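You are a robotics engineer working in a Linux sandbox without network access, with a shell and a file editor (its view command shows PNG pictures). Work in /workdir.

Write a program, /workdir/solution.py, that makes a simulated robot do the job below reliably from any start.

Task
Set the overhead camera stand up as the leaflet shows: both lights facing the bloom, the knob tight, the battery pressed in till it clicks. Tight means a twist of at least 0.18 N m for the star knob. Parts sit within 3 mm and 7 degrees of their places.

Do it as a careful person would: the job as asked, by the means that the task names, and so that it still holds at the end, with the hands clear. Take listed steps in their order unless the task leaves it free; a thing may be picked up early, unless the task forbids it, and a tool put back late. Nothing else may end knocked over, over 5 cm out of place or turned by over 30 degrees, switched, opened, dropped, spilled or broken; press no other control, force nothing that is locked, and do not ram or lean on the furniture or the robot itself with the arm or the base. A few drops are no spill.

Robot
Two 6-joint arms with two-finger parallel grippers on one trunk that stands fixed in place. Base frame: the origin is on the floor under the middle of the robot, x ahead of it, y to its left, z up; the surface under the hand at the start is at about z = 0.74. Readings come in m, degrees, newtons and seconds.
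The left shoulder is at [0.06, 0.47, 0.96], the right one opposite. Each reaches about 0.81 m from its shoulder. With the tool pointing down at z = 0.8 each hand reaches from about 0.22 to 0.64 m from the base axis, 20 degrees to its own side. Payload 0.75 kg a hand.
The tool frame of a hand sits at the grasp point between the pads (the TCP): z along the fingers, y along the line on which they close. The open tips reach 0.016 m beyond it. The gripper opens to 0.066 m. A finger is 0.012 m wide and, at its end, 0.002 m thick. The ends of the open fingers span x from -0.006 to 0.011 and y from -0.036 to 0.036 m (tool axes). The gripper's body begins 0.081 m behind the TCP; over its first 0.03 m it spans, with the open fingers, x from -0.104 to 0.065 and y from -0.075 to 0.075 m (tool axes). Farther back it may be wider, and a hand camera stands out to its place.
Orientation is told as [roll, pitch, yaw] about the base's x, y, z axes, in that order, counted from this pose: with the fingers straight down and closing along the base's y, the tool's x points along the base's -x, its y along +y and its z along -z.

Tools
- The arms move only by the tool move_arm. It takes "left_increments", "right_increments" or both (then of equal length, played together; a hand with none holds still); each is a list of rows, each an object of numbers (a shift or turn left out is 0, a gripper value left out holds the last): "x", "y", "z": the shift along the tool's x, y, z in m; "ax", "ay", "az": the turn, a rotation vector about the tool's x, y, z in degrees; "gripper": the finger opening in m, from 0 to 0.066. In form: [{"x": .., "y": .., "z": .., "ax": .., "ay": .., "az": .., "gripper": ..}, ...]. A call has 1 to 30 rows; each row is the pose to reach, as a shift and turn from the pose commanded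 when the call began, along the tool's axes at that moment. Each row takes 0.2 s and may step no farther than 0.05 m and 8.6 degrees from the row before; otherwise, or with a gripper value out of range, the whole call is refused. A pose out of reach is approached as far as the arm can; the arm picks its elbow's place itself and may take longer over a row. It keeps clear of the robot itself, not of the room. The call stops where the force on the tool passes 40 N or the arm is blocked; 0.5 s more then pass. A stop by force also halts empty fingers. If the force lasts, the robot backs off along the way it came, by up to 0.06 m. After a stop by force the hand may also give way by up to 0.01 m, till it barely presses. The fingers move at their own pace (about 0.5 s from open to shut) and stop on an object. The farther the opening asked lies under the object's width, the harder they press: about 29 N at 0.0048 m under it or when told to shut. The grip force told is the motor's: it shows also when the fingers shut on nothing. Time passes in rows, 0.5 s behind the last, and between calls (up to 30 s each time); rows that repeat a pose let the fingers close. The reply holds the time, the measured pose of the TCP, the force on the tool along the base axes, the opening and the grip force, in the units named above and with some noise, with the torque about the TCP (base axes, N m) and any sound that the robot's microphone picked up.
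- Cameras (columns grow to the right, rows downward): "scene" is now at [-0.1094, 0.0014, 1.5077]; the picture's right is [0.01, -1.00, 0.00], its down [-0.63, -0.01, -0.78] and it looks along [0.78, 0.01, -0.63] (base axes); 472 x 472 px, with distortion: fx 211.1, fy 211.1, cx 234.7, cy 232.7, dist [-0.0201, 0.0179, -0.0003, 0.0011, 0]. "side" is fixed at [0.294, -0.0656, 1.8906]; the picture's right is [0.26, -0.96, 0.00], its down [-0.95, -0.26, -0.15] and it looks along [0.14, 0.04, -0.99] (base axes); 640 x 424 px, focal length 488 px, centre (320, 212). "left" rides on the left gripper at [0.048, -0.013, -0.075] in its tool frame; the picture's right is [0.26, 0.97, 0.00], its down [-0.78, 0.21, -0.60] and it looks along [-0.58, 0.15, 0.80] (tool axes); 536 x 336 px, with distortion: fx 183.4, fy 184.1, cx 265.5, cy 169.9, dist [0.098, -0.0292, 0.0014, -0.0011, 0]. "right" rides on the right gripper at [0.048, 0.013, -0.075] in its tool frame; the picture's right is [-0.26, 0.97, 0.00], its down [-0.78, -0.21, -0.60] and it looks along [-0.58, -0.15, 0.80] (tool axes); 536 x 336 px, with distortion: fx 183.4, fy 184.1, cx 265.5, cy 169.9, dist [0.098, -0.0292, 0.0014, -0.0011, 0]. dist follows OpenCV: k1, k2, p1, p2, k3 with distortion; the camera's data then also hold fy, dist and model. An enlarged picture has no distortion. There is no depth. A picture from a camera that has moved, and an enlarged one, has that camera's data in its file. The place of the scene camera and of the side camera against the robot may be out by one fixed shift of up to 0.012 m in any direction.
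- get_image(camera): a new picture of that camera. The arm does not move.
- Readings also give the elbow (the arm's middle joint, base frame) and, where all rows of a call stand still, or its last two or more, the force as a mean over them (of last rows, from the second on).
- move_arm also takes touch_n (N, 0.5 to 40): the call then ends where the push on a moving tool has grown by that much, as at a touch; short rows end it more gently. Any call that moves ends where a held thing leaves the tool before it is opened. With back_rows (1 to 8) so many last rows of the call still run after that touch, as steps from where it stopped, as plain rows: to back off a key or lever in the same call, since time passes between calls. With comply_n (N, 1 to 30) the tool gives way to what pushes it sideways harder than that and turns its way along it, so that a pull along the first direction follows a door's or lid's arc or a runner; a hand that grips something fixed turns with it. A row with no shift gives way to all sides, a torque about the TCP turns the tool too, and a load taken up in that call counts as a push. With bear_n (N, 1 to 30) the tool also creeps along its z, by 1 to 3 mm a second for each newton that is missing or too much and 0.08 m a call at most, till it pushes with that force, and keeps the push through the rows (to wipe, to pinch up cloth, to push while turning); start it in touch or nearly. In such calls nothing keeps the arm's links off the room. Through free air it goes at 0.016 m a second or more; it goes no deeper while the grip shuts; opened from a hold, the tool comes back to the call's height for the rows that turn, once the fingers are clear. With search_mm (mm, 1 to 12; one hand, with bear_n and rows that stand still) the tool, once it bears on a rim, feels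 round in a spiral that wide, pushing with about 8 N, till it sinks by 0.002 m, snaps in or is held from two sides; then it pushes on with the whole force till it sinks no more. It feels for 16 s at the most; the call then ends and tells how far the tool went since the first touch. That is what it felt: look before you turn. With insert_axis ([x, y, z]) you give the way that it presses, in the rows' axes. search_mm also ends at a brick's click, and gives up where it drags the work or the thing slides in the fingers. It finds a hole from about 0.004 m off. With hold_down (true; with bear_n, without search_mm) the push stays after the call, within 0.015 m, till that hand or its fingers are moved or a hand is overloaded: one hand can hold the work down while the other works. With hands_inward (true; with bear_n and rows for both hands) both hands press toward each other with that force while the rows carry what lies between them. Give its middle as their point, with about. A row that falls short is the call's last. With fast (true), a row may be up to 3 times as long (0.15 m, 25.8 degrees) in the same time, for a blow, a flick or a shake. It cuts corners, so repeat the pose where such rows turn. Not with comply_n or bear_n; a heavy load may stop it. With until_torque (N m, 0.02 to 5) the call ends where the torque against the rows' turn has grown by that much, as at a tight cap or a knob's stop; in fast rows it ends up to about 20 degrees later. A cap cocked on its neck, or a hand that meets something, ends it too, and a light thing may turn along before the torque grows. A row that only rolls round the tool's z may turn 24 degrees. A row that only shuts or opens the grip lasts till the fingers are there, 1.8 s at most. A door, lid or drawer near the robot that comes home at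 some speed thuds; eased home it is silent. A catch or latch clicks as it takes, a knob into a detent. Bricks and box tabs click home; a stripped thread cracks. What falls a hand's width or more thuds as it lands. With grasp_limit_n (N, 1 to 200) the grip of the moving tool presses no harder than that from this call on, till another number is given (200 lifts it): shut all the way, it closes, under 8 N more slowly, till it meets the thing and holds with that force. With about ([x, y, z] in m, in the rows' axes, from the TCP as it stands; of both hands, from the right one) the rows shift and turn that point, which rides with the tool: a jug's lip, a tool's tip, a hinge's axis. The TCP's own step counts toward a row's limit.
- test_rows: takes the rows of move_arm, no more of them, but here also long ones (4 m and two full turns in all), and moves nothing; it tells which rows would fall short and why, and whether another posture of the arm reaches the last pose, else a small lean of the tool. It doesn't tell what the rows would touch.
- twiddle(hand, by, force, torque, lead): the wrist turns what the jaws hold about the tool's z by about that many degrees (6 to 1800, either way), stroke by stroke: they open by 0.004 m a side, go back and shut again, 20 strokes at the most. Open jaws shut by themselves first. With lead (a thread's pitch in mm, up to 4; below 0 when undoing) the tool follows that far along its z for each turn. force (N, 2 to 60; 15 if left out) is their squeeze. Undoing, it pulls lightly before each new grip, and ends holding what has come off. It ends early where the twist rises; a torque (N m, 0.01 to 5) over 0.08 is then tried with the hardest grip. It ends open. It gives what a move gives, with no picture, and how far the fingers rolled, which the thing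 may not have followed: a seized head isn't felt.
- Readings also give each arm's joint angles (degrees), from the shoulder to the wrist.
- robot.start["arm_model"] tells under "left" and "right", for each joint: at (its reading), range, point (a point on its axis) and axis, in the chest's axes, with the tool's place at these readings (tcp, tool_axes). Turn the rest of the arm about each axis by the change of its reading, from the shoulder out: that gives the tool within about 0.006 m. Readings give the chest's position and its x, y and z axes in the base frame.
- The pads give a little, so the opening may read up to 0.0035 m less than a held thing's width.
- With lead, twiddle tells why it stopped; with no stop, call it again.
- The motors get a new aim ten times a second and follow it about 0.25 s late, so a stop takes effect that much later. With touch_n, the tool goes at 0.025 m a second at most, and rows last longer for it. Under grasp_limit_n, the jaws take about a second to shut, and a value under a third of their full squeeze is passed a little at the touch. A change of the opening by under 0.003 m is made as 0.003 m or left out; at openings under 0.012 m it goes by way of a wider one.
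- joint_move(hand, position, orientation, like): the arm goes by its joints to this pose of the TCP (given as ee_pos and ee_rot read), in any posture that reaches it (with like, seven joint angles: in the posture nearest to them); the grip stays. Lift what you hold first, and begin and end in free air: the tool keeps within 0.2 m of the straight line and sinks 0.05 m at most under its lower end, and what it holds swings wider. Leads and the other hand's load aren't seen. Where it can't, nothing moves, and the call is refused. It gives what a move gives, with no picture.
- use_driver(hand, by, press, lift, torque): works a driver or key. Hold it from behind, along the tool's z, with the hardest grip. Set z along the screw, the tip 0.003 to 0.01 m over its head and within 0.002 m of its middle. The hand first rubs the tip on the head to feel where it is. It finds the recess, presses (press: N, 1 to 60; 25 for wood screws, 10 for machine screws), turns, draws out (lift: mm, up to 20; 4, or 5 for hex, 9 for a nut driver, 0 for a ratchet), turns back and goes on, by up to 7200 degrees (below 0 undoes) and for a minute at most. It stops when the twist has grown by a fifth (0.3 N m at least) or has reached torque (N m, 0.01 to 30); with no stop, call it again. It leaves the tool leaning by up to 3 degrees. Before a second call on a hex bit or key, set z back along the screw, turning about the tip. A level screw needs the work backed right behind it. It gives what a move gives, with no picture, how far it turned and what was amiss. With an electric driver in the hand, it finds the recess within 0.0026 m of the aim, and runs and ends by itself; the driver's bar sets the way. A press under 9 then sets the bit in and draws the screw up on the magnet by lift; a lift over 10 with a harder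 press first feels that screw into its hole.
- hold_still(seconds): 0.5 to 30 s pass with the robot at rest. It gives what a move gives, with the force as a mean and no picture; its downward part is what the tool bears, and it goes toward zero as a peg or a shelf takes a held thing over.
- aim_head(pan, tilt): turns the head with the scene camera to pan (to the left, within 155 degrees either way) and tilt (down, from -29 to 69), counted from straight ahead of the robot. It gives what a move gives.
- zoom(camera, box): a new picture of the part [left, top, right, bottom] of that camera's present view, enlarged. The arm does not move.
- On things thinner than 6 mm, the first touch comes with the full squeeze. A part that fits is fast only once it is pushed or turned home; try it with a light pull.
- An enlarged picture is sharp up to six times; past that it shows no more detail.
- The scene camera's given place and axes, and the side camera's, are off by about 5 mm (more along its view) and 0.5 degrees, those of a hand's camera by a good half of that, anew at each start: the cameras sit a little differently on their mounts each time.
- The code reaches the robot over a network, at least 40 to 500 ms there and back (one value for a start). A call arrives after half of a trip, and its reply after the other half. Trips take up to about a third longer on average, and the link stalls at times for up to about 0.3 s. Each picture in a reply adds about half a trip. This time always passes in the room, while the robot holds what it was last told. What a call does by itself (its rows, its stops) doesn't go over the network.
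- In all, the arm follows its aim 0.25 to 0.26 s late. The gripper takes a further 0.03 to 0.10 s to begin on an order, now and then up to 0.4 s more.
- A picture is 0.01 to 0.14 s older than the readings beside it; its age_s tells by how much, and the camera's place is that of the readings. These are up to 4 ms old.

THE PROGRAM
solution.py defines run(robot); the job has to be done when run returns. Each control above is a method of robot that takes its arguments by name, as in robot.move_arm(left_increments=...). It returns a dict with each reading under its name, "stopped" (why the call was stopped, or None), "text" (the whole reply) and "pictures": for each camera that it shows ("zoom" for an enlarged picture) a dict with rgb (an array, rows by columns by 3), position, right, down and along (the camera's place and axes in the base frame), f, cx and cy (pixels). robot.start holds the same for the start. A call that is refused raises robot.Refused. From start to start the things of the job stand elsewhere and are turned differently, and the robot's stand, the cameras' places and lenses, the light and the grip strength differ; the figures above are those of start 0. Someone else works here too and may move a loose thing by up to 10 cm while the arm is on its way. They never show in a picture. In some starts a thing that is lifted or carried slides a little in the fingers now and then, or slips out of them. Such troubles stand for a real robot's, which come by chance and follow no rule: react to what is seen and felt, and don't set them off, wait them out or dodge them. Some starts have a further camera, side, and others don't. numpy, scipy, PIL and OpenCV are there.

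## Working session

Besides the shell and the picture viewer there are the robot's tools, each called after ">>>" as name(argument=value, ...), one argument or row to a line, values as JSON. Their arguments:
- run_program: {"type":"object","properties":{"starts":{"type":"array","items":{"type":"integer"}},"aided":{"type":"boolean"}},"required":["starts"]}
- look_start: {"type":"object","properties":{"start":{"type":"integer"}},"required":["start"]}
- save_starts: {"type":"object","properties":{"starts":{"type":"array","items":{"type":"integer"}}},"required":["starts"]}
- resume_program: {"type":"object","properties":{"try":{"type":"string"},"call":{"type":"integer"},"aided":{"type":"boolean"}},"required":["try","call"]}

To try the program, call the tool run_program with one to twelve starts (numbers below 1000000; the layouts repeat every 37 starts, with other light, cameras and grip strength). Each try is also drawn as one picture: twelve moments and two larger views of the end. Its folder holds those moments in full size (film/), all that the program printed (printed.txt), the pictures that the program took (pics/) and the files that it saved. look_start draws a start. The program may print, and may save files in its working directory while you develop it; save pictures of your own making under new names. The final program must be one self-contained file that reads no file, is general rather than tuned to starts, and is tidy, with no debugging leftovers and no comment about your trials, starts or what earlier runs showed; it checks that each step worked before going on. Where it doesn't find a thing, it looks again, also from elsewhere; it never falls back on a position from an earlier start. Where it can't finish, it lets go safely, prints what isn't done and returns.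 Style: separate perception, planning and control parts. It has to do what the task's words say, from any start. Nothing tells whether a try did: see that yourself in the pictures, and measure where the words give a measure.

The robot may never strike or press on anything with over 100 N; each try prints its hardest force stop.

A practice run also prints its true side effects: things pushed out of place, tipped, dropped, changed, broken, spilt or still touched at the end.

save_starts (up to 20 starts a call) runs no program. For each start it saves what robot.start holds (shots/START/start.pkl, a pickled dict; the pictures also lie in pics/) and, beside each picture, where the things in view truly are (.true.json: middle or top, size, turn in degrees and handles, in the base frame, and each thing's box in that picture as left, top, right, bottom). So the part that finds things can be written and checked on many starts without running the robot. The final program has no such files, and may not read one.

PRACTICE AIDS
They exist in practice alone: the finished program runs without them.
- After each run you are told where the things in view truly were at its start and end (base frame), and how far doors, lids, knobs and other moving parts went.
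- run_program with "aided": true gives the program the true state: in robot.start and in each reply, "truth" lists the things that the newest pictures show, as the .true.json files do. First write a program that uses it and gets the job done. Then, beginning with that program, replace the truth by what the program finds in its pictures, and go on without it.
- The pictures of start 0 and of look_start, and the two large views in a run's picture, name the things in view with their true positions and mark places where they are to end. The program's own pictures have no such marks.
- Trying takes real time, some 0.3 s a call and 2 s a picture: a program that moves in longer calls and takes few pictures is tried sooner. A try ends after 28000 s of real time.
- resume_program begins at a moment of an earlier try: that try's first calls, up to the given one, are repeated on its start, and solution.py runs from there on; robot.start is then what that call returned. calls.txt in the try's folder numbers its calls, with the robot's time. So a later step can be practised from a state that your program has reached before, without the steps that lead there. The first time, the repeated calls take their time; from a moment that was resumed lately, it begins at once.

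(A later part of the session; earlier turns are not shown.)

```bash
cd /workdir && cat src/a_geometry.py src/b_shapes.py src/c_kit.py
```

```text
"""Sets up the overhead camera stand: finds every part, turns it upright if need be, and fits it in the leaflet's order."""
import functools
import itertools
from dataclasses import dataclass, field

import cv2
import numpy as np
from scipy import sparse
from scipy.sparse.csgraph import dijkstra
from scipy.spatial import ConvexHull, cKDTree
from scipy.spatial.transform import Rotation

# ======================================================================================================================
# Geometry: poses are 4 x 4 matrices, lengths are metres
# ======================================================================================================================

MM = 0.001
DEG = np.pi / 180
TABLE = 0.74
EX, EY, EZ = np.eye(3)
inv = np.linalg.inv
norm = np.linalg.norm


def unit(v):
    return v / np.maximum(norm(v, axis=-1, keepdims=True), 1e-12)


def rot(vector):
    return cv2.Rodrigues(np.asarray(vector, float))[0]


def rotvec(R):
    return Rotation.from_matrix(R[:3, :3]).as_rotvec()


def rx(a):
    c, s = np.cos(a), np.sin(a)
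    return np.array([[1, 0, 0], [0, c, -s], [0, s, c]])


def ry(a):
    c, s = np.cos(a), np.sin(a)
    return np.array([[c, 0, s], [0, 1, 0], [-s, 0, c]])


def rz(a):
    c, s = np.cos(a), np.sin(a)
    return np.array([[c, -s, 0], [s, c, 0], [0, 0, 1]])


def frame(R=None, p=(0, 0, 0)):
    T = np.eye(4)
    if R is not None:
        T[:3, :3] = R
    T[:3, 3] = p
    return T


def apply(T, points):
    return points @ T[:3, :3].T + T[:3, 3]


def at(*millimetres, turn=0.0):
    return frame(rz(turn), np.array(millimetres) * MM)


def moved(T, shift):
    T = T.copy()
    T[..., :3, 3] += shift
    return T


def backed(T, distance):
    """T drawn back along its own z."""
    return moved(T, -distance * T[..., :3, 2])


def nudged(T, step):
    """T shifted by step[:3] and turned about its own origin by step[3:], both along the outer axes."""
    return frame(rot(step[3:]) @ T[:3, :3], T[:3, 3] + step[:3])


def offset(A, B):
    """The step that nudges A onto B."""
    return np.r_[B[:3, 3] - A[:3, 3], rotvec(B[:3, :3] @ A[:3, :3].T)]


def swing(a, b):
    """The least rotation that takes direction a to direction b."""
    axis = np.cross(a, b)
    if norm(axis) < 1e-9 and a @ b < 0:
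        return rot(np.pi * unit(np.cross(a, EX if abs(a[0]) < 0.9 else EY)))
    return rot(unit(axis) * np.arctan2(norm(axis), a @ b))


def angle(a, b):
    return np.arctan2(norm(np.cross(a, b)), a @ b)


def heading(T):
    return np.arctan2(T[1, 0] - T[0, 1], T[0, 0] + T[1, 1])


def wrap(a, period=2 * np.pi):
    return (a + period / 2) % period - period / 2


def ramp(value, zero, one):
    return np.clip((value - zero) / (one - zero), 0, 1)


def thinned(points, spacing):
    return points[np.unique(np.round(points / spacing), axis=0, return_index=True)[1]]


class Setback(Exception):
    """A step went wrong and has to be tried again."""


# ======================================================================================================================
# Shapes: convex solids and the lines that show on them (built from dimensions in mm)
# ======================================================================================================================

class Solid:
    """A convex body with one colour."""

    def __init__(self, corners, colour):
        self.corners, self.colour = np.asarray(corners, float), colour
        self.hull = ConvexHull(self.corners)
        planes = self.hull.equations
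        self.planes = planes[np.unique(planes.round(6), axis=0, return_index=True)[1]]
        self.middle = (self.corners.min(0) + self.corners.max(0)) / 2
        self.radius = norm(self.corners - self.middle, axis=1).max()

    def distance(self, points):
        """Negative inside; outside, never more than the true distance."""
        return (points @ self.planes[:, :3].T + self.planes[:, 3]).max(-1)

    def hides(self, eye, points, slack):
        """Which of the points cannot be seen from the eye, with the solid shrunk by the slack."""
        at_eye = self.planes[:, :3] @ eye + self.planes[:, 3] + slack
        at_point = points @ self.planes[:, :3].T + self.planes[:, 3] + slack
        rate = at_point - at_eye
        crossing = -at_eye / np.where(np.abs(rate) < 1e-12, 1e-12, rate)
        enter = np.where(rate < 0, crossing, 0).max(1)
        leave = np.where(rate >= 0, crossing, 1).min(1)
        return np.maximum(enter, 0) < np.minimum(leave, 1)


class Shape:
    """A rigid thing: solids, sharp edges, round flanks whose outline depends on the view, and coloured patches."""

    NEAR = 30 * MM

    def __init__(self, spacing=2.0):
        self.spacing, self.soft = spacing * MM, None
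        self.solids, self.flanks, self.patches = [], [], []
        self.edge_points, self.edge_tangents = np.zeros((0, 3)), np.zeros((0, 3))

    def _edge(self, points, tangents):
        self.edge_points = np.vstack([self.edge_points, points])
        self.edge_tangents = np.vstack([self.edge_tangents, np.broadcast_to(tangents, points.shape)])
        return self

    def _fractions(self, length, least):
        count = max(least, int(round(length / self.spacing)))
        return (np.arange(count)[:, None] + 0.5) / count

    def line(self, a, b):
        a, b = np.array(a) * MM, np.array(b) * MM
        return self._edge(a + self._fractions(norm(b - a), 2) * (b - a), unit(b - a))

    def loop(self, corners):
        for a, b in zip(corners, np.roll(corners, -1, axis=0)):
            self.line(a, b)
        return self

    def rectangle(self, size, z, at=(0, 0)):
        signs = ((1, 1), (-1, 1), (-1, -1), (1, -1))
        return self.loop([(at[0] + i * size[0] / 2, at[1] + j * size[1] / 2, z) for i, j in signs])

    def circle(self, diameter, z, at=(0, 0)):
        a = 2 * np.pi * self._fractions(np.pi * diameter * MM, 12)
        out = np.hstack([np.cos(a), np.sin(a), 0 * a])
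        return self._edge((out * diameter / 2 + (*at, z)) * MM, np.cross(EZ, out))

    def prism(self, outline, heights, colour, foot=True):
        low, high = ([(x, y, z) for x, y in outline] for z in heights)
        self.solids.append(Solid(np.array(low + high) * MM, colour))
        for a, b in zip(low, high):
            self.line(a, b)
        return self.loop(high).loop(low) if foot else self.loop(high)

    def lofted(self, sections, colour='dark'):
        """A convex body through rectangular sections, each given as (z, x range, y range)."""
        rings = [[(xs[i], ys[j], z) for i, j in ((0, 0), (0, 1), (1, 1), (1, 0))] for z, xs, ys in sections]
        self.solids.append(Solid(np.vstack(rings) * MM, colour))
        for ring, following in zip(rings, rings[1:]):
            for a, b in zip(ring, following):
                self.line(a, b)
        return self.loop(rings[0]).loop(rings[-1])

    def box(self, size, heights, colour, at=(0, 0), foot=True):
        signs = ((1, 1), (-1, 1), (-1, -1), (1, -1))
        return self.prism([(at[0] + i * size[0] / 2, at[1] + j * size[1] / 2) for i, j in signs], heights, colour, foot)

    def turned(self, profile, colour, at=(0, 0), rims=(0, -1)):
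        """A convex body of revolution about z from (diameter, z) pairs; rims says which of them show as circles."""
        a = np.arange(20) * np.pi / 10
        self.solids.append(Solid([np.array([at[0] + d / 2 * np.cos(t), at[1] + d / 2 * np.sin(t), z]) * MM
                                  for d, z in profile for t in a], colour))
        for (d0, z0), (d1, z1) in zip(profile, profile[1:]):
            self.flanks.append(np.array([*at, d0 / 2, z0, d1 / 2, z1]) * MM)
        for i in rims:
            self.circle(*profile[i], at)
        return self

    def cylinder(self, diameter, heights, colour, at=(0, 0), rims=(0, -1)):
        return self.turned([(diameter, z) for z in heights], colour, at, rims)

    def soft_box(self, size, heights, radius, colour):
        """A box with rounded edges: only its outline is sharp."""
        half = np.array([size[0] / 2, size[1] / 2, (heights[1] - heights[0]) / 2]) - radius
        middle = np.array([0, 0, np.mean(heights)])
        signs = np.array(list(itertools.product((-1, 1), repeat=3)))
        bulges = np.vstack([np.eye(3), unit(1 - np.eye(3))])
        self.solids.append(Solid([(middle + s * (half + radius * b)) * MM for s in signs for b in bulges], colour))
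        self.soft = (middle * MM, half * MM, radius * MM)
        return self

    def patch(self, low, high, colour):
        """The surface within this box has a colour of its own."""
        self.patches.append((np.array(low) * MM, np.array(high) * MM, colour))
        return self

    def edges(self, eye):
        """Points and directions of all lines that may show from the eye (given in the shape's frame)."""
        points, tangents = [self.edge_points], [self.edge_tangents]
        for x, y, r0, z0, r1, z1 in self.flanks:
            away = np.hypot(eye[0] - x, eye[1] - y)
            cosine = (r0 + (r1 - r0) * (eye[2] - z0) / (z1 - z0)) / max(away, 1e-9)
            for side in (-1, 1) if abs(cosine) < 1 else ():
                a = np.arctan2(eye[1] - y, eye[0] - x) + side * np.arccos(cosine)
                low, high = (np.array([x + r * np.cos(a), y + r * np.sin(a), z]) for r, z in ((r0, z0), (r1, z1)))
                points.append(low + self._fractions(norm(high - low), 1) * (high - low))
                tangents.append(np.broadcast_to(unit(high - low), points[-1].shape))
        if self.soft:
            middle, half, radius = self.soft
            for axis, i, j in itertools.product(range(3), (-1, 1), (-1, 1)):
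                along, corner = np.eye(3)[axis], np.roll([0, i, j], axis)
                centre = middle + corner * half
                out = unit(np.cross(along, eye - centre))
                out = out * np.sign(out @ corner)
                if (out * corner).min() >= 0:
                    points.append(centre + radius * out + (2 * self._fractions(2 * half[axis], 2) - 1) * half * along)
                    tangents.append(np.broadcast_to(along, points[-1].shape))
        return np.vstack(points), np.vstack(tangents)

    def hides(self, eye, points, slack=0.15 * MM):
        hidden = np.zeros(len(points), bool)
        rays = points - eye
        lengths = np.maximum((rays * rays).sum(1), 1e-12)
        for solid in self.solids:
            reach = np.clip(rays @ (solid.middle - eye) / lengths, 0, 1)
            near = ~hidden & (norm(eye + reach[:, None] * rays - solid.middle, axis=1) < solid.radius)
            if near.any():
                hidden[near] = solid.hides(eye, points[near], slack)
        return hidden

    def distance(self, points):
        return np.min([solid.distance(points) for solid in self.solids], axis=0)

    def nearest(self, points):
        """The least distance to any of the points, or NEAR if they are all farther off."""
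        points = points[((points > self.low - self.NEAR) & (points < self.high + self.NEAR)).all(1)]
        return min(self.distance(points).min(), self.NEAR) if len(points) else self.NEAR

    def finish(self, samples=500):
        """Spreads sample points, with normals, areas and colours, evenly over the outer surface."""
        self.corners = np.vstack([solid.corners for solid in self.solids])
        cloud = [self.corners, self.edge_points]
        self.corners = self.corners[ConvexHull(self.corners).vertices]
        self.low, self.high = self.corners.min(0), self.corners.max(0)
        self.middle = (self.low + self.high) / 2
        self.radius = norm(self.corners - self.middle, axis=1).max()
        faces = np.vstack([solid.corners[solid.hull.simplices] for solid in self.solids])
        normals = np.vstack([solid.hull.equations[:, :3] for solid in self.solids])
        colours = np.concatenate([[solid.colour] * len(solid.hull.simplices) for solid in self.solids]).astype(object)
        areas = np.cumsum(norm(np.cross(faces[:, 1] - faces[:, 0], faces[:, 2] - faces[:, 0]), axis=1)) / 2
        index = np.arange(samples) + 0.5
        face = np.searchsorted(areas, index / samples * areas[-1])
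        weights = np.outer(index, (0.7548776662, 0.5698402910)) % 1
        weights = np.where(weights.sum(1, keepdims=True) > 1, 1 - weights, weights)
        points = faces[face, 0] + np.einsum('nk,nkd->nd', weights, faces[face, 1:] - faces[face, :1])
        normals, colours = normals[face], colours[face]
        for low, high, colour in self.patches:
            colours[((points >= low - 1e-5) & (points <= high + 1e-5)).all(1)] = colour
        outer = self.distance(points + 0.2 * MM * normals) > 0
        self.skin, self.skin_normals, self.skin_colours = points[outer], normals[outer], colours[outer]
        self.skin_area = areas[-1] / samples
        self.cloud = thinned(np.vstack(cloud + [self.skin]), 3.5 * MM)
        return self


def clearance(bodies, obstacles):
    """The least gap between two lists of (shape, pose) pairs, up to Shape.NEAR; negative where they overlap."""
    least = Shape.NEAR
    for (a, pose_a), (b, pose_b) in itertools.product(bodies, obstacles):
        middle = (apply(pose_a, a.middle) - pose_b[:3, 3]) @ pose_b[:3, :3]
        if norm(middle - np.clip(middle, b.low, b.high)) < a.radius + least:
            between = inv(pose_b) @ pose_a
            least = min(least, b.nearest(apply(between, a.cloud)), a.nearest(apply(inv(between), b.cloud)))
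    return least


# ======================================================================================================================
# The kit: each part's shape, where it can be gripped, and where the leaflet puts it (dimensions in mm)
# ======================================================================================================================

@dataclass
class Pinch:
    """A place for the fingertips: its middle, the line on which they close, and the part's width there."""
    point: tuple
    axis: np.ndarray
    width: float
    cost: float = 0.0
    depths: tuple = (6, 1.5)


@dataclass(eq=False)
class Kind:
    """What is known of a sort of part. Its z runs up from its foot as it sits in the finished stand."""
    shape: Shape
    folds: int = 1              # turns about z that leave it the same; 0 for a round part
    rests: tuple = ()           # which of its directions point up as it lies steadily
    pinches: tuple = ()
    entry: float = 0.0          # how far above its place it first meets the stand
    squeeze: float = 200        # newtons
    reversible: bool = False    # either end may be up

    def twins(self, steps=12):
        """The changes of pose that make no difference."""
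        count = self.folds or steps
        turns = [frame(rz(2 * np.pi * i / count)) for i in range(count)]
        flip = frame(rx(np.pi), self.shape.high[2] * EZ)
        return np.array(turns + [flip @ turn for turn in turns if self.reversible])

    def like(self, pose, other):
        """The twin of the pose that is turned most like the other pose."""
        twins = pose @ self.twins(1)
        if not self.folds:
            twins = np.array([twin @ frame(rz(heading(inv(twin) @ other))) for twin in twins])
        return twins[np.einsum('nij,ij->n', twins[:, :3, :3], other[:3, :3]).argmax()]


def around(z, width, cost=0.0, count=6, first=0.0, **options):
    return [Pinch((0, 0, z), rz(first + np.pi * i / count) @ EX, width, cost, **options) for i in range(count)]


def base_kind():
    shape = Shape(4).box((250, 190), (0, 10), 'plate', foot=False)
    shape.spacing = 2 * MM
    shape.box((35, 35), (10, 45), 'dark', (0, 65), foot=False).rectangle((21, 21), 45, (0, 65))
    for x in (-96, 96):
        shape.box((23, 31), (10, 26), 'dark', (x, -40), foot=False).rectangle((5, 13), 26, (x, -40))
    shape.cylinder(6, (10, 16), 'steel', (0, -40), rims=(1,))
    pinches = [Pinch((0, 65, 29), axis, 35, depths=(8,)) for axis in (EX, EY)]
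    pinches += [Pinch((x, -40, 20), axis, width, 2, (4,)) for x in (-96, 96) for axis, width in ((EX, 23), (EY, 31))]
    return Kind(shape.finish(900), pinches=pinches)


def parts_board_kind():
    shape = Shape(5).box((240, 280), (0, 18), 'board', foot=False)
    shape.spacing = 2.5 * MM
    shape.box((31, 31), (18, 48), 'board', (40, 80), foot=False)
    for place in ((75, -25), (-5, -20)):
        shape.cylinder(5, (18, 26), 'board', place, rims=(1,))
    return Kind(shape.finish(900))


def gear_board_kind():
    shape = Shape(5).box((230, 260), (0, 18), 'board', foot=False)
    shape.spacing = 2.5 * MM
    shape.box((39, 25), (18, 26), 'board', (25, 0), foot=False).circle(26, 18, (-55, -65)).circle(8, 18, (70, -75))
    return Kind(shape.rectangle((5, 13), 18, (-60, 70)).rectangle((5, 13), 18, (60, 70)).finish(900))


def plinth_kind():
    shape = Shape(2.5).cylinder(56, (0, 20), 'white').circle(5, 20).circle(7, 0)
    pinches = around(11, 56) + [Pinch((x, 0, 10), EZ, 20, 0.5) for x in (0, -14, 14)]
    return Kind(shape.finish(), 0, (EZ, -EZ, EY), pinches, entry=6 * MM)


def bloom_kind():
    shape = Shape(1.5).cylinder(4, (0, 13), 'stalk', rims=(0,))
    shape.turned([(12, 13), (36, 22), (45, 34), (43, 42), (26, 48)], 'petal', rims=())
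    return Kind(shape.finish(), 0, (-EZ, unit(np.array([0, 1, 0.8]))), around(35, 44), entry=13 * MM, squeeze=10)


def light_kind():
    shape = Shape(1.5).box((4, 12), (0, 14), 'steel').box((14, 20), (14, 18), 'dark')
    shape.cylinder(8, (18, 54), 'steel', rims=()).soft_box((16, 46), (54, 94), 3, 'dark')
    shape.loop([(8, -20.3, 56.8), (8, 20.3, 56.8), (8, 20.3, 91.2), (8, -20.3, 91.2)])
    shape.patch((7.9, -20.3, 56.8), (8, 20.3, 91.2), 'led')
    pinches = [Pinch((0, 0, z), axis, width, cost) for z, cost in ((66, 0), (80, 0.2)) for axis, width in ((EX, 16), (EY, 46))]
    return Kind(shape.finish(), 1, (EX, -EX, -EZ), pinches + around(40, 8, 0.8, 2), entry=14 * MM)


def column_kind():
    shape = Shape(3).box((20, 20), (0, 150), 'mirror')
    shape.spacing = 1.5 * MM
    shape.box((12, 12), (150, 161), 'steel', foot=False).cylinder(6, (161, 175), 'steel', rims=(1,))
    pinches = around(60, 20, 0, 2, depths=(6,)) + around(80, 20, 0.4, 2, depths=(6,)) + around(115, 20, 1.5, 2, depths=(6,))
    return Kind(shape.finish(), 4, (EX,), pinches, entry=35 * MM)


def boom_kind():
    shape = Shape(3).box((48, 205), (0, 12), 'blue')
    shape.spacing = 2 * MM
    for y in (-98.3, -56.7):
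        shape.box((48, 4), (12, 18), 'blue', (0, y), foot=False)
    for z in (0, 12):
        shape.circle(25, z, (0, -77.5)).rectangle((13, 13), z, (0, 27.5))
    shape.circle(7, 12, (0, -24.5)).cylinder(7, (12, 28), 'steel', (0, 83.5), rims=(1,))
    pinches = [Pinch((0, y, 7), EX, 48, abs(y - 18) / 25, (5, 2)) for y in (18, 5, -12, 38)]
    return Kind(shape.finish(700), 1, (EZ,), pinches, entry=11 * MM)


def knob_kind():
    corners = [(16.5 * np.cos(a), 16.5 * np.sin(a)) for a in np.arange(6) * np.pi / 3]
    shape = Shape(1.5).cylinder(24, (0, 14), 'red').circle(6, 0).prism(corners, (14, 27), 'red')
    pinches = around(20.5, 30, 0, 3, np.pi / 6) + around(20.5, 32, 0.6, 3) + around(8, 24, 0.5)
    return Kind(shape.finish(), 6, (EZ, -EZ, EY), pinches, entry=13 * MM)


def weight_kind():
    shape = Shape(2).cylinder(36, (0, 20), 'brass').circle(8, 0).circle(8, 20)
    pinches = around(10, 36, depths=(5, 1.5)) + [Pinch((0, y, 10), EZ, 20, 0.5) for y in (-10, 10)]
    return Kind(shape.finish(), 0, (EZ,), pinches, entry=16 * MM, reversible=True)


def camera_kind():
    shape = Shape(2).box((52, 36), (14, 46), 'white').cylinder(24, (0, 14), 'dark').rectangle((29, 15), 46)
    shape.loop([(-20.2, -18, 18), (20.2, -18, 18), (20.2, -18, 42), (-20.2, -18, 42)])
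    shape.patch((-20.2, -18, 18), (20.2, -17.9, 42), 'dark').patch((-14.5, -7.5, 45.9), (14.5, 7.5, 46), 'hollow')
    pinches = [Pinch((0, 0, z), axis, width, cost) for z, cost in ((30, 0), (37, 0.2)) for axis, width in ((EX, 52), (EY, 36))]
    return Kind(shape.finish(), 1, (EZ, -EZ, EX, -EX, EY, -EY), pinches, entry=14 * MM)


def battery_kind():
    shape = Shape(1.5).box((28, 14), (0, 25), 'teal').box((28, 14), (25, 31), 'dark', foot=False)
    pinches = [Pinch((0, 0, z), axis, width, cost) for z, cost in ((21, 0), (16, 0.2)) for axis, width in ((EX, 28), (EY, 14))]
    return Kind(shape.finish(), 2, (EZ, -EZ, EX, EY), pinches, entry=21 * MM)


def microphone_kind():
    shape = Shape(1.5).turned([(4, 0), (6, 2), (6, 10)], 'steel', rims=(0,)).cylinder(14, (10, 32), 'dark', rims=(0,))
    shape.turned([(18, 32), (21, 34), (21, 53), (17, 57), (8, 60)], 'dark')
    return Kind(shape.finish(), 0, (unit(np.array([0, 1, 0.14])),), around(21, 14, 0.2) + around(42, 21), entry=10 * MM)


KINDS = {'base': base_kind(), 'parts board': parts_board_kind(), 'gear board': gear_board_kind(),
         'plinth': plinth_kind(), 'bloom': bloom_kind(), 'light': light_kind(), 'column': column_kind(),
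         'boom': boom_kind(), 'knob': knob_kind(), 'counterweight': weight_kind(), 'camera': camera_kind(),
         'battery': battery_kind(), 'microphone': microphone_kind()}
SLABS = ('base', 'parts board', 'gear board')
BOARDS = SLABS[1:]

# The leaflet's steps in order: the part, what it goes on, and its place there. The lights' faces are on their +x.
LEAFLET = (('plinth', 'base', at(0, -40, 10)),
           ('bloom', 'plinth', at(0, 0, 7)),
           ('light', 'base', at(96, -40, 12, turn=np.pi)),
           ('light', 'base', at(-96, -40, 12)),
           ('column', 'base', at(0, 65, 10)),
           ('boom', 'column', at(0, -27.5, 150)),
           ('knob', 'column', at(0, 0, 162)),
           ('counterweight', 'boom', at(0, 83.5, 12)),
           ('camera', 'boom', at(0, -77.5, -2)),
           ('battery', 'camera', at(0, 0, 25)),
           ('microphone', 'boom', at(0, -24.5, 2)))

# The holders on the boards, in which parts may stand.
HOLDERS = {'plinth': [('parts board', at(75, -100, 18))],
           'bloom': [('parts board', at(-10, -100, 5))],
           'column': [('parts board', at(40, 80, 18))],
           'counterweight': [('parts board', at(75, -25, 18))],
           'knob': [('parts board', at(-5, -20, 18))],
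           'light': [('gear board', at(x, 70, 4, turn=turn)) for x in (-60, 60) for turn in (0, np.pi)],
           'camera': [('gear board', at(-55, -65, 4, turn=turn)) for turn in np.arange(12) * np.pi / 6],
           'battery': [('gear board', at(25, 0, 18))],
           'microphone': [('gear board', at(70, -75, 8))]}


@dataclass(eq=False)
class Thing:
    name: str
    pose: np.ndarray = None     # None while it is not known where it is
    seated: bool = False

    @property
    def kind(self):
        return KINDS[self.name]

    @property
    def shape(self):
        return self.kind.shape

    @property
    def middle(self):
        return apply(self.pose, self.shape.middle)
```

```bash
cd /workdir && cat src/d_vision.py src/f_arm_model.py src/h_control.py
```

```text
# ======================================================================================================================
# Perception: fitting shapes to the edges in pictures
# ======================================================================================================================

class View:
    """An undistorted picture and the pose of the camera that took it."""

    def __init__(self, rgb, f, cx, cy, pose):
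        self.rgb, self.f, self.centre, self.pose = rgb, f, np.array([cx, cy]) - 0.5, pose
        self.size = np.array(rgb.shape[1::-1])
        self.smooth = cv2.GaussianBlur(np.sqrt(rgb.astype(np.float32) + 12) * 16, (0, 0), 0.8)
        self.blockers = []
        self.colours = None

    @classmethod
    def of(cls, picture):
        axes = np.stack([picture['right'], picture['down'], picture['along']], 1)
        pose = frame(Rotation.from_matrix(axes).as_matrix(), picture['position'])
        return cls(picture['rgb'], picture['f'], picture['cx'], picture['cy'], pose)

    @property
    def eye(self):
        return self.pose[:3, 3]

    def local(self, points):
        return (points - self.eye) @ self.pose[:3, :3]

    def project(self, points):
        p = self.local(points)
        return self.centre + self.f * p[..., :2] / np.maximum(p[..., 2:], 1e-3)

    def ray(self, pixels):
        flat = (np.asarray(pixels, float) - self.centre) / self.f
        return np.concatenate([flat, np.ones_like(flat[..., :1])], -1) @ self.pose[:3, :3].T

    def on_level(self, pixels, z):
        ray = self.ray(pixels)
        return self.eye + ray * ((z - self.eye[2]) / np.minimum(ray[..., 2], -1e-6))[..., None]

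    def inside(self, pixels, margin=0):
        return ((pixels >= margin) & (pixels <= self.size - 1 - margin)).all(-1)

    def hidden(self, points, others):
        """Which points are covered by the (shape, pose) pairs in others or by what rides with the camera."""
        hidden = np.zeros(len(points), bool)
        for shape, pose in list(others) + [(shape, self.pose @ pose) for shape, pose in self.blockers]:
            back = inv(pose)
            hidden[~hidden] = shape.hides(apply(back, self.eye), apply(back, points[~hidden]))
        return hidden


class EdgeMatch:
    """The visible edges of a shape in one view, each with the steps in colour found across it within some reach."""

    def __init__(self, view, shape, pose, others, reach):
        self.view = view
        points, tangents = shape.edges(apply(inv(pose), view.eye))
        world = apply(pose, points)
        pixels = view.project(world)
        along = view.project(world + tangents @ pose[:3, :3].T * 1e-4) - pixels
        depth = view.local(world)[:, 2]
        keep = view.inside(pixels, 3) & (depth > 0.02) & (norm(along, axis=1) * depth > 0.25e-4 * view.f)
        keep[keep] = ~view.hidden(world[keep], [(shape, pose)] + list(others))
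        self.points, self.pixels, along = points[keep], pixels[keep], unit(along[keep])
        self.across = along @ [[0, 1], [-1, 0]]
        self.steps, self.strengths = np.zeros((2, len(self.points), 1))
        if len(self.points):
            self._search(along, int(np.ceil(reach)))

    def _search(self, along, reach, candidates=4):
        places = np.arange(-reach - 2, reach + 3)
        profile = 0
        for side in (-2, 0, 2):
            grid = (self.pixels + side * along)[:, None] + places[:, None] * self.across[:, None]
            profile = profile + cv2.remap(self.view.smooth, grid.astype(np.float32), None, cv2.INTER_LINEAR,
                                          borderMode=cv2.BORDER_REPLICATE) / 3
        change = (profile[:, 2:] - profile[:, :-2]) / 2
        grey = change.mean(2)
        slope = np.sqrt(grey ** 2 + 3 * ((change - grey[..., None]) ** 2).sum(2))
        left, mid, right = slope[:, :-2], slope[:, 1:-1], slope[:, 2:]
        peaks = np.where((mid > left) & (mid >= right), mid, 0)
        fine = places[2:-2] + np.clip((right - left) / (2 * np.maximum(2 * mid - left - right, 1e-6)), -0.5, 0.5)
        best = np.argsort(-peaks, axis=1)[:, :candidates]
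        self.steps = np.take_along_axis(fine, best, 1)
        self.strengths = np.clip((np.take_along_axis(peaks, best, 1) - 1.2) / 5, 0, 1)

    def residuals(self, pose, width):
        """Distances in pixels to the likeliest step for each edge point, and how far each is to be trusted."""
        now = ((self.view.project(apply(pose, self.points)) - self.pixels) * self.across).sum(1)
        errors = self.steps - now[:, None]
        trust = self.strengths * np.exp(-0.5 * (errors / width) ** 2)
        best = trust.argmax(1)[:, None]
        return np.take_along_axis(errors, best, 1)[:, 0], np.take_along_axis(trust, best, 1)[:, 0]

    def jacobian(self, pose):
        """How the edge points move across their edges as the pose is nudged."""
        world = apply(pose, self.points)
        p = self.view.local(world)
        gradient = np.c_[self.across, -(self.across * p[:, :2]).sum(1) / p[:, 2]] * self.view.f / p[:, 2:]
        gradient = gradient @ self.view.pose[:3, :3].T
        return np.c_[gradient, np.cross(world - pose[:3, 3], gradient)]


@dataclass
class Fit:
    pose: np.ndarray
    support: float = 0.0
    count: int = 0
    information: np.ndarray = field(default_factory=lambda: np.zeros((6, 6)))


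def spread(shift, turn):
    """The information matrix of a pose known to within these standard deviations."""
    return np.diag(1 / np.r_[np.broadcast_to(shift, 3), np.broadcast_to(turn, 3)] ** 2)


def fit_edges(views, shape, pose, others=(), widths=(6, 3, 1.5), prior=None, anchor=None):
    """Pulls a shape onto the edges in the views; prior is the information with which the anchor pose holds it back."""
    anchor = pose if anchor is None else anchor
    prior = spread(20 * MM, 20 * DEG) if prior is None else prior
    for width in widths:
        matches = [m for m in (EdgeMatch(view, shape, pose, others, 2.5 * width) for view in views) if len(m.points)]
        if not matches:
            return Fit(pose)
        for _ in range(5):
            information, pull, trusts = np.zeros((6, 6)), prior @ offset(pose, anchor), []
            for match in matches:
                errors, trust = match.residuals(pose, width)
                J = match.jacobian(pose)
                weighted = J.T * trust / (1 + width) ** 2
                information, pull = information + weighted @ J, pull + weighted @ errors
                trusts.append(trust)
            pose = nudged(pose, np.linalg.solve(information + prior, pull))
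    trusts = np.concatenate(trusts)
    return Fit(pose, trusts.mean(), len(trusts), information)


# ======================================================================================================================
# The robot's model: kinematics and calibration
# ======================================================================================================================

HANDS = ('left', 'right')
DOWNWARD = np.diag([-1.0, 1.0, -1.0])
OPEN = 0.066
FINGERTIP = np.array([3, 0, 16]) * MM
FOREARM = Shape(25).lofted([(-32, (-35, 270), (-42, 42)), (38, (-35, 270), (-42, 42))]).finish(60)


def other_hand(hand):
    return HANDS[1 - HANDS.index(hand)]


@functools.lru_cache
def hand_shape(gap_mm, fingers_only=False):
    """The gripper in the tool's frame, with some room to spare around everything but the fingers."""
    shape = Shape(4)
    for side in (-1, 1):
        sections = ((16, (-3, 9), (0, 2)), (-40, (-23, 22), (6.5, 24)), (-57, (-29, 27), (8.5, 27)), (-72, (-24, 18), (8.5, 27)))
        shape.lofted([(z, xs, side * (np.array(ys) + gap_mm / 2)) for z, xs, ys in sections])
    if not fingers_only:
        shape.spacing = 10 * MM
        shape.lofted([(z, (-36, 29), (-79, 79)) for z in (-68, -104)])
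        shape.lofted([(z, (-40, 36), (-36, 36)) for z in (-104, -225)])
        shape.lofted([(z, xs, (-27, 27)) for z, xs in ((-63, (48, 54)), (-77, (25, 69)), (-92, (25, 56)))])
        shape.lofted([(z, xs, (-25, 25)) for z, xs in ((-88, (-101, -95)), (-108, (-108, -36)), (-124, (-113, -36)),
                                                       (-140, (-80, -36)))])
    return shape.finish(120)


def hand_with(gap, fingers_only=False):
    return hand_shape(int(round(np.clip(gap, 0, OPEN) / MM)), fingers_only)


class Chain:
    """One arm's kinematics. Joint angles are radians about z, y, y, x, y, x; the wrist is always kept bent one way."""

    UPPER_ARM, LOWER_ARM, HAND = np.array([0.06, 0, 0.3]), 0.3, 0.2
    TOOL_AXES = np.array([[0.0, 0, 1], [0, 1, 0], [-1, 0, 0]])
    LOW = np.array([-165, -95, 22, -168, 14, -168]) * DEG
    HIGH = np.array([165, 66, 165, 168, 120, 168]) * DEG

    def __init__(self, start, hand):
        model, chest = start['arm_model'][hand], np.array(start['chest position'])
        self.shoulder = chest + model['point'][1]
        self.signs = np.array([-1, 1, 1, -1, 1, -1]) if model['axis'][0][2] < 0 else np.ones(6)
        tool = frame(Rotation.from_matrix(np.array(model['tool_axes']).T).as_matrix(), chest + model['tcp'])
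        self.told_mount = inv(tool) @ View.of(start['pictures'][hand]).pose
        self.mount = self.told_mount
        self.offsets = np.zeros(6)

    def links(self, q):
        """The elbow, the wrist, the forearm's axes and the tool's pose at the given angles."""
        upper = rz(q[0]) @ ry(q[1])
        elbow = self.shoulder + upper @ self.UPPER_ARM
        fore = upper @ ry(q[2] - np.pi / 2) @ rx(q[3])
        wrist = elbow + self.LOWER_ARM * fore[:, 0]
        hand = fore @ ry(q[4]) @ rx(q[5])
        return elbow, wrist, fore, frame(hand @ self.TOOL_AXES, wrist + self.HAND * hand[:, 0])

    def told(self, q):
        """The tool's pose as the robot reckons it."""
        return self.links(q)[3]

    def tool(self, q):
        """The tool's true pose."""
        return self.links(q + self.offsets)[3]

    def jacobian(self, q):
        elbow, wrist, fore, tool = self.links(q)
        side = rz(q[0])[:, 1]
        axes = np.array([EZ, side, side, fore[:, 0], fore[:, 1], tool[:3, 2]])
        points = np.array([self.shoulder, self.shoulder, elbow, wrist, wrist, wrist])
        return np.vstack([np.cross(axes, tool[:3, 3] - points).T, axes.T])

    def solve_all(self, poses, slack=0.0):
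        """The joint readings that truly put the tool at each of the poses; NaN where there are none."""
        x, y, z = (poses[:, :3, 3] - self.HAND * poses[:, :3, 2] - self.shoulder).T
        upper, distance = norm(self.UPPER_ARM), np.sqrt(x * x + y * y + z * z)
        bend = (upper ** 2 + self.LOWER_ARM ** 2 - distance ** 2) / (2 * upper * self.LOWER_ARM)
        lift = (upper ** 2 + distance ** 2 - self.LOWER_ARM ** 2) / (2 * upper * distance)
        crook = np.arctan2(self.UPPER_ARM[0], self.UPPER_ARM[2])
        waist = np.arctan2(y, x)
        shoulder = np.arctan2(np.hypot(x, y), z) - np.arccos(np.clip(lift, -1, 1)) - crook
        elbow = np.pi - np.arccos(np.clip(bend, -1, 1)) + crook
        slope = shoulder + elbow - np.pi / 2
        ahead = np.stack([np.cos(waist) * np.cos(slope), np.sin(waist) * np.cos(slope), -np.sin(slope)], 1)
        side = np.stack([-np.sin(waist), np.cos(waist), 0 * waist], 1)
        W = np.stack([ahead, side, np.cross(ahead, side)], 1) @ poses[:, :3, :3] @ self.TOOL_AXES.T
        q = np.stack([waist, shoulder, elbow, np.arctan2(W[:, 1, 0], -W[:, 2, 0]), np.arccos(np.clip(W[:, 0, 0], -1, 1)),
                      np.arctan2(W[:, 0, 1], W[:, 0, 2])], 1) - self.offsets
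        q[(bend <= -1) | ~self.allows(q, slack)] = np.nan
        return q

    def solve(self, pose, slack=0.0):
        q = self.solve_all(pose[None], slack)[0]
        return None if np.isnan(q[0]) else q

    def allows(self, q, slack=0.0):
        """Whether the joints are in their ranges, and the bracket on the gripper stays off the forearm."""
        bent = q[..., 4] + 42 * DEG * ramp(-np.cos(q[..., 5]), 0.3, 0.9) > 142 * DEG + slack
        return (q > self.LOW - slack).all(-1) & (q < self.HIGH + slack).all(-1) & ~bent

    def bodies(self, q, gap, load=()):
        """The arm's hand and forearm as (shape, pose) pairs, with a load given by such pairs in the tool's frame."""
        elbow, _, fore, tool = self.links(q + self.offsets)
        return [(hand_with(gap), tool), (FOREARM, frame(fore, elbow))] + [(shape, tool @ pose) for shape, pose in load]

    def sharpened(self, q, told):
        """Joint angles that agree with the noisy joint readings and with the much steadier reading of the tool."""
        weights = 1 / np.repeat([0.1 * MM, 0.06 * DEG], 3) ** 2
        for _ in range(2):
            J = self.jacobian(q)
            q = q + np.linalg.solve(J.T * weights @ J + np.eye(6) / (0.15 * DEG) ** 2,
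                                    J.T * weights @ offset(self.told(q), told))
        return q


class Calibration:
    """Finds the joint offsets and where the cameras sit, from sightings of the base plate, which lies flat."""

    def __init__(self, chains, base_pose):
        self.chains, self.sightings = chains, []
        self.first_guess = frame(rz(heading(base_pose)), [*base_pose[:2, 3], TABLE])
        self.values = np.zeros(34)
        arm = np.r_[np.array([2, 2, 2, 4, 3, 3]) * DEG, [4 * MM] * 3, [0.3 * DEG] * 3]
        self.spreads = np.r_[arm, arm, [10 * MM] * 3, [0.6 * DEG] * 3, 0.05, 0.05, 3 * MM, 0.2]

    def _unpack(self, values):
        arms = {hand: (values[12 * i:][:6], self.chains[hand].told_mount @ nudged(np.eye(4), values[12 * i + 6:][:6]))
                for i, hand in enumerate(HANDS)}
        return arms, values[24:30], nudged(self.first_guess, np.r_[values[30:33], 0, 0, values[33]])

    @property
    def base_pose(self):
        return self._unpack(self.values)[2]

    def scene_pose(self, told):
        return nudged(told, self.values[24:30])

    def add(self, camera, source, view, fit):
        """Takes in one sighting; its source is the arm's joint angles, or the told pose of the scene camera."""
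        lever = np.eye(6)
        lever[:3, 3:] = np.cross(fit.pose[:3, 3] - view.eye, np.eye(3))
        doubt = 4 * inv(fit.information + spread(0.05, 0.5)) + lever @ inv(spread(0.4 * MM, 0.1 * DEG)) @ lever.T
        self.sightings.append((camera, source, inv(view.pose) @ fit.pose, np.linalg.cholesky(inv(doubt)).T))
        for _ in range(4):
            errors = self._errors(self.values)
            weights = 1 / np.sqrt(1 + (errors ** 2).mean(1, keepdims=True) / 4)
            J = np.array([((self._errors(self.values + 1e-6 * e) - errors) * weights).ravel() / 1e-6
                          for e in np.eye(34)]).T
            prior = np.diag(1 / self.spreads ** 2)
            self.values -= np.linalg.solve(J.T @ J + prior, J.T @ (errors * weights).ravel() + prior @ self.values)
        for hand, (offsets, mount) in self._unpack(self.values)[0].items():
            self.chains[hand].offsets, self.chains[hand].mount = offsets.copy(), mount

    def _errors(self, values):
        arms, scene, base = self._unpack(values)
        errors = []
        for camera, source, seen, whitening in self.sightings:
            if camera in arms:
                pose = self.chains[camera].told(source + arms[camera][0]) @ arms[camera][1]
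            else:
                pose = nudged(source, scene)
            errors.append(whitening @ offset(base, pose @ seen))
        return np.array(errors)


# ======================================================================================================================
# Control: moving the soft, sticky arms accurately
# ======================================================================================================================

ROW_SHIFT, ROW_TURN, ROWS = 0.045, 7.5 * DEG, 30


class Arm:
    """Drives one arm along joint paths. Each joint trails its command by its friction; the commands allow for that."""

    def __init__(self, robot, hand):
        self.robot, self.hand = robot, hand
        self.chain = Chain(robot.start, hand)
        self.read(robot.start)
        self.aim = self.q.copy()
        self.trim = np.zeros((2, 6))
        self.opening = OPEN
        self.grip_limit = 200

    def read(self, reply):
        told = frame(Rotation.from_euler('xyz', reply[f'{self.hand}_ee_rot'], degrees=True).as_matrix() @ DOWNWARD,
                     reply[f'{self.hand}_ee_pos'])
        self.q = self.chain.sharpened(np.delete(reply[f'{self.hand}_joint angles'], 2) * DEG * self.chain.signs, told)
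        self.gap = reply[f'{self.hand}_finger_gap']
        self.force = np.array(reply[f'{self.hand}_force'])
        self.torque = np.array(reply[f'{self.hand}_torque'])
        self.reply = reply

    @property
    def pose(self):
        return self.chain.tool(self.q)

    def _lags(self, q):
        """Where the joints come to rest against their commands after rising (row 0) and after falling (row 1)."""
        reach = norm((self.chain.links(q)[1] - self.chain.shoulder)[:2])
        return np.array([[-0.16, 0.3 * reach, -0.1, -0.22, -0.25, -0.22],
                         [0.16, 5.7 * reach, 0.9, 0.18, 0.33, 0.2]]) * DEG + self.trim

    def _send(self, aims, **options):
        """Sends joint commands as rows, with rows put in wherever a step would be too long."""
        origin, poses, last = self.chain.told(self.aim), [], self.aim
        for aim in aims:
            step = offset(self.chain.told(last), self.chain.told(aim))
            pieces = int(max(norm(step[:3]) / ROW_SHIFT, norm(step[3:]) / ROW_TURN)) + 1
            poses += [last + (aim - last) * (i + 1) / pieces for i in range(pieces)]
            last = aim
        for first in range(0, len(poses), ROWS):
            rows = []
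            for aim in poses[first:first + ROWS]:
                step = inv(origin) @ self.chain.told(aim)
                values = np.r_[step[:3, 3], rotvec(step) / DEG, self.opening]
                rows.append(dict(zip(('x', 'y', 'z', 'ax', 'ay', 'az', 'gripper'), values.tolist())))
            self.read(self.robot.move_arm(**{f'{self.hand}_increments': rows}, **options))
            self.aim, origin = aim, self.chain.told(aim)
            if self.reply['stopped']:
                self.forget_aim()
                return False
        return True

    def forget_aim(self):
        """After the robot has moved the arm by itself, its command is only known to be near the arm."""
        self.aim = self.q - self._lags(self.q).mean(0)

    def follow(self, path, learn=True, **options):
        """Goes through the joint angles of the path, one row each, and says whether it got through unstopped."""
        aims, aim, last = [], self.aim, self.q
        still = 0.012 * DEG
        sense = np.zeros(6)
        for q in path:
            step = q - last
            moving = np.abs(step) > still
            sense = np.where(moving, np.sign(step), sense)
            lags = self._lags(q)
            aim = np.where(moving, q - np.where(sense > 0, lags[0], lags[1]), aim)
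            last = np.where(moving, q, last)
            aims.append(aim)
        before = self.q
        if not self._send(aims + aims[-1:], **options):
            return False
        if learn:
            for j in np.flatnonzero(sense):
                miss = self.q[j] - last[j]
                if abs(self.q[j] - before[j]) < 0.03 * DEG and miss * sense[j] < 0:
                    miss -= sense[j] * 0.03 * DEG
                self.trim[int(sense[j] < 0), j] += np.clip(miss, -1 * DEG, 1 * DEG)
        return True

    def glide(self, corners, speed=1.0, **options):
        """Moves along straight joint-space legs through the corners, easing in and out."""
        corners = np.array([self.q] + list(corners))
        fine = np.vstack([np.linspace(a, b, 12, endpoint=False) for a, b in zip(corners, corners[1:])] + [corners[-1:]])
        poses = [self.chain.told(q) for q in fine]
        steps = [offset(a, b) for a, b in zip(poses, poses[1:])]
        costs = [max(norm(s[:3]) / 0.036, norm(s[3:]) / (6 * DEG), np.abs(dq).max() / (8 * DEG)) + 1e-6
                 for s, dq in zip(steps, np.diff(fine, axis=0))]
        along = np.r_[0, np.cumsum(costs)] / speed
        count = int(along[-1]) + 3
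        weights = np.minimum(np.minimum(np.arange(1, count + 1), np.arange(count, 0, -1)), 3)
        marks = np.cumsum(weights) / weights.sum() * along[-1]
        return self.follow(np.stack([np.interp(marks, along, fine[:, j]) for j in range(6)], 1), **options)

    def straight(self, pose, pace=0.012, **options):
        """Moves the tool to a pose along a straight line, by about pace a row."""
        start, step = self.pose, offset(self.pose, pose)
        count = int(max(norm(step[:3]) / pace, norm(step[3:]) / (4 * DEG))) + 1
        path = [self.chain.solve(nudged(start, step * (i + 1) / count), 6 * DEG) for i in range(count)]
        if any(q is None for q in path):
            raise Setback(f'the {self.hand} hand cannot reach its goal')
        return self.follow(path, **options)

    def settle(self, pose, point=(0, 0, 0), within=0.5 * MM, loose=None, tries=6):
        """Corrects the arm till a point that rides with the tool is at its place; along loose, more error is allowed."""
        point = np.asarray(point, float)
        weights = np.eye(3) if loose is None else np.eye(3) - 0.7 * np.outer(loose, loose)
        for attempt in range(tries + 1):
            error = norm(weights @ (apply(pose, point) - apply(self.pose, point)))
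            if attempt == tries or (error < within and norm(offset(self.pose, pose)[3:]) < 0.5 * DEG):
                return error
            self.straight(pose)

    def grip(self, opening, limit=200):
        """Opens or shuts the fingers, pressing with the limit at most."""
        self.opening = float(np.clip(opening, 0, OPEN))
        options = {} if limit == self.grip_limit else {'grasp_limit_n': limit}
        self.grip_limit = limit
        self._send([self.aim] * (3 if limit == 200 else 8), **options)
```

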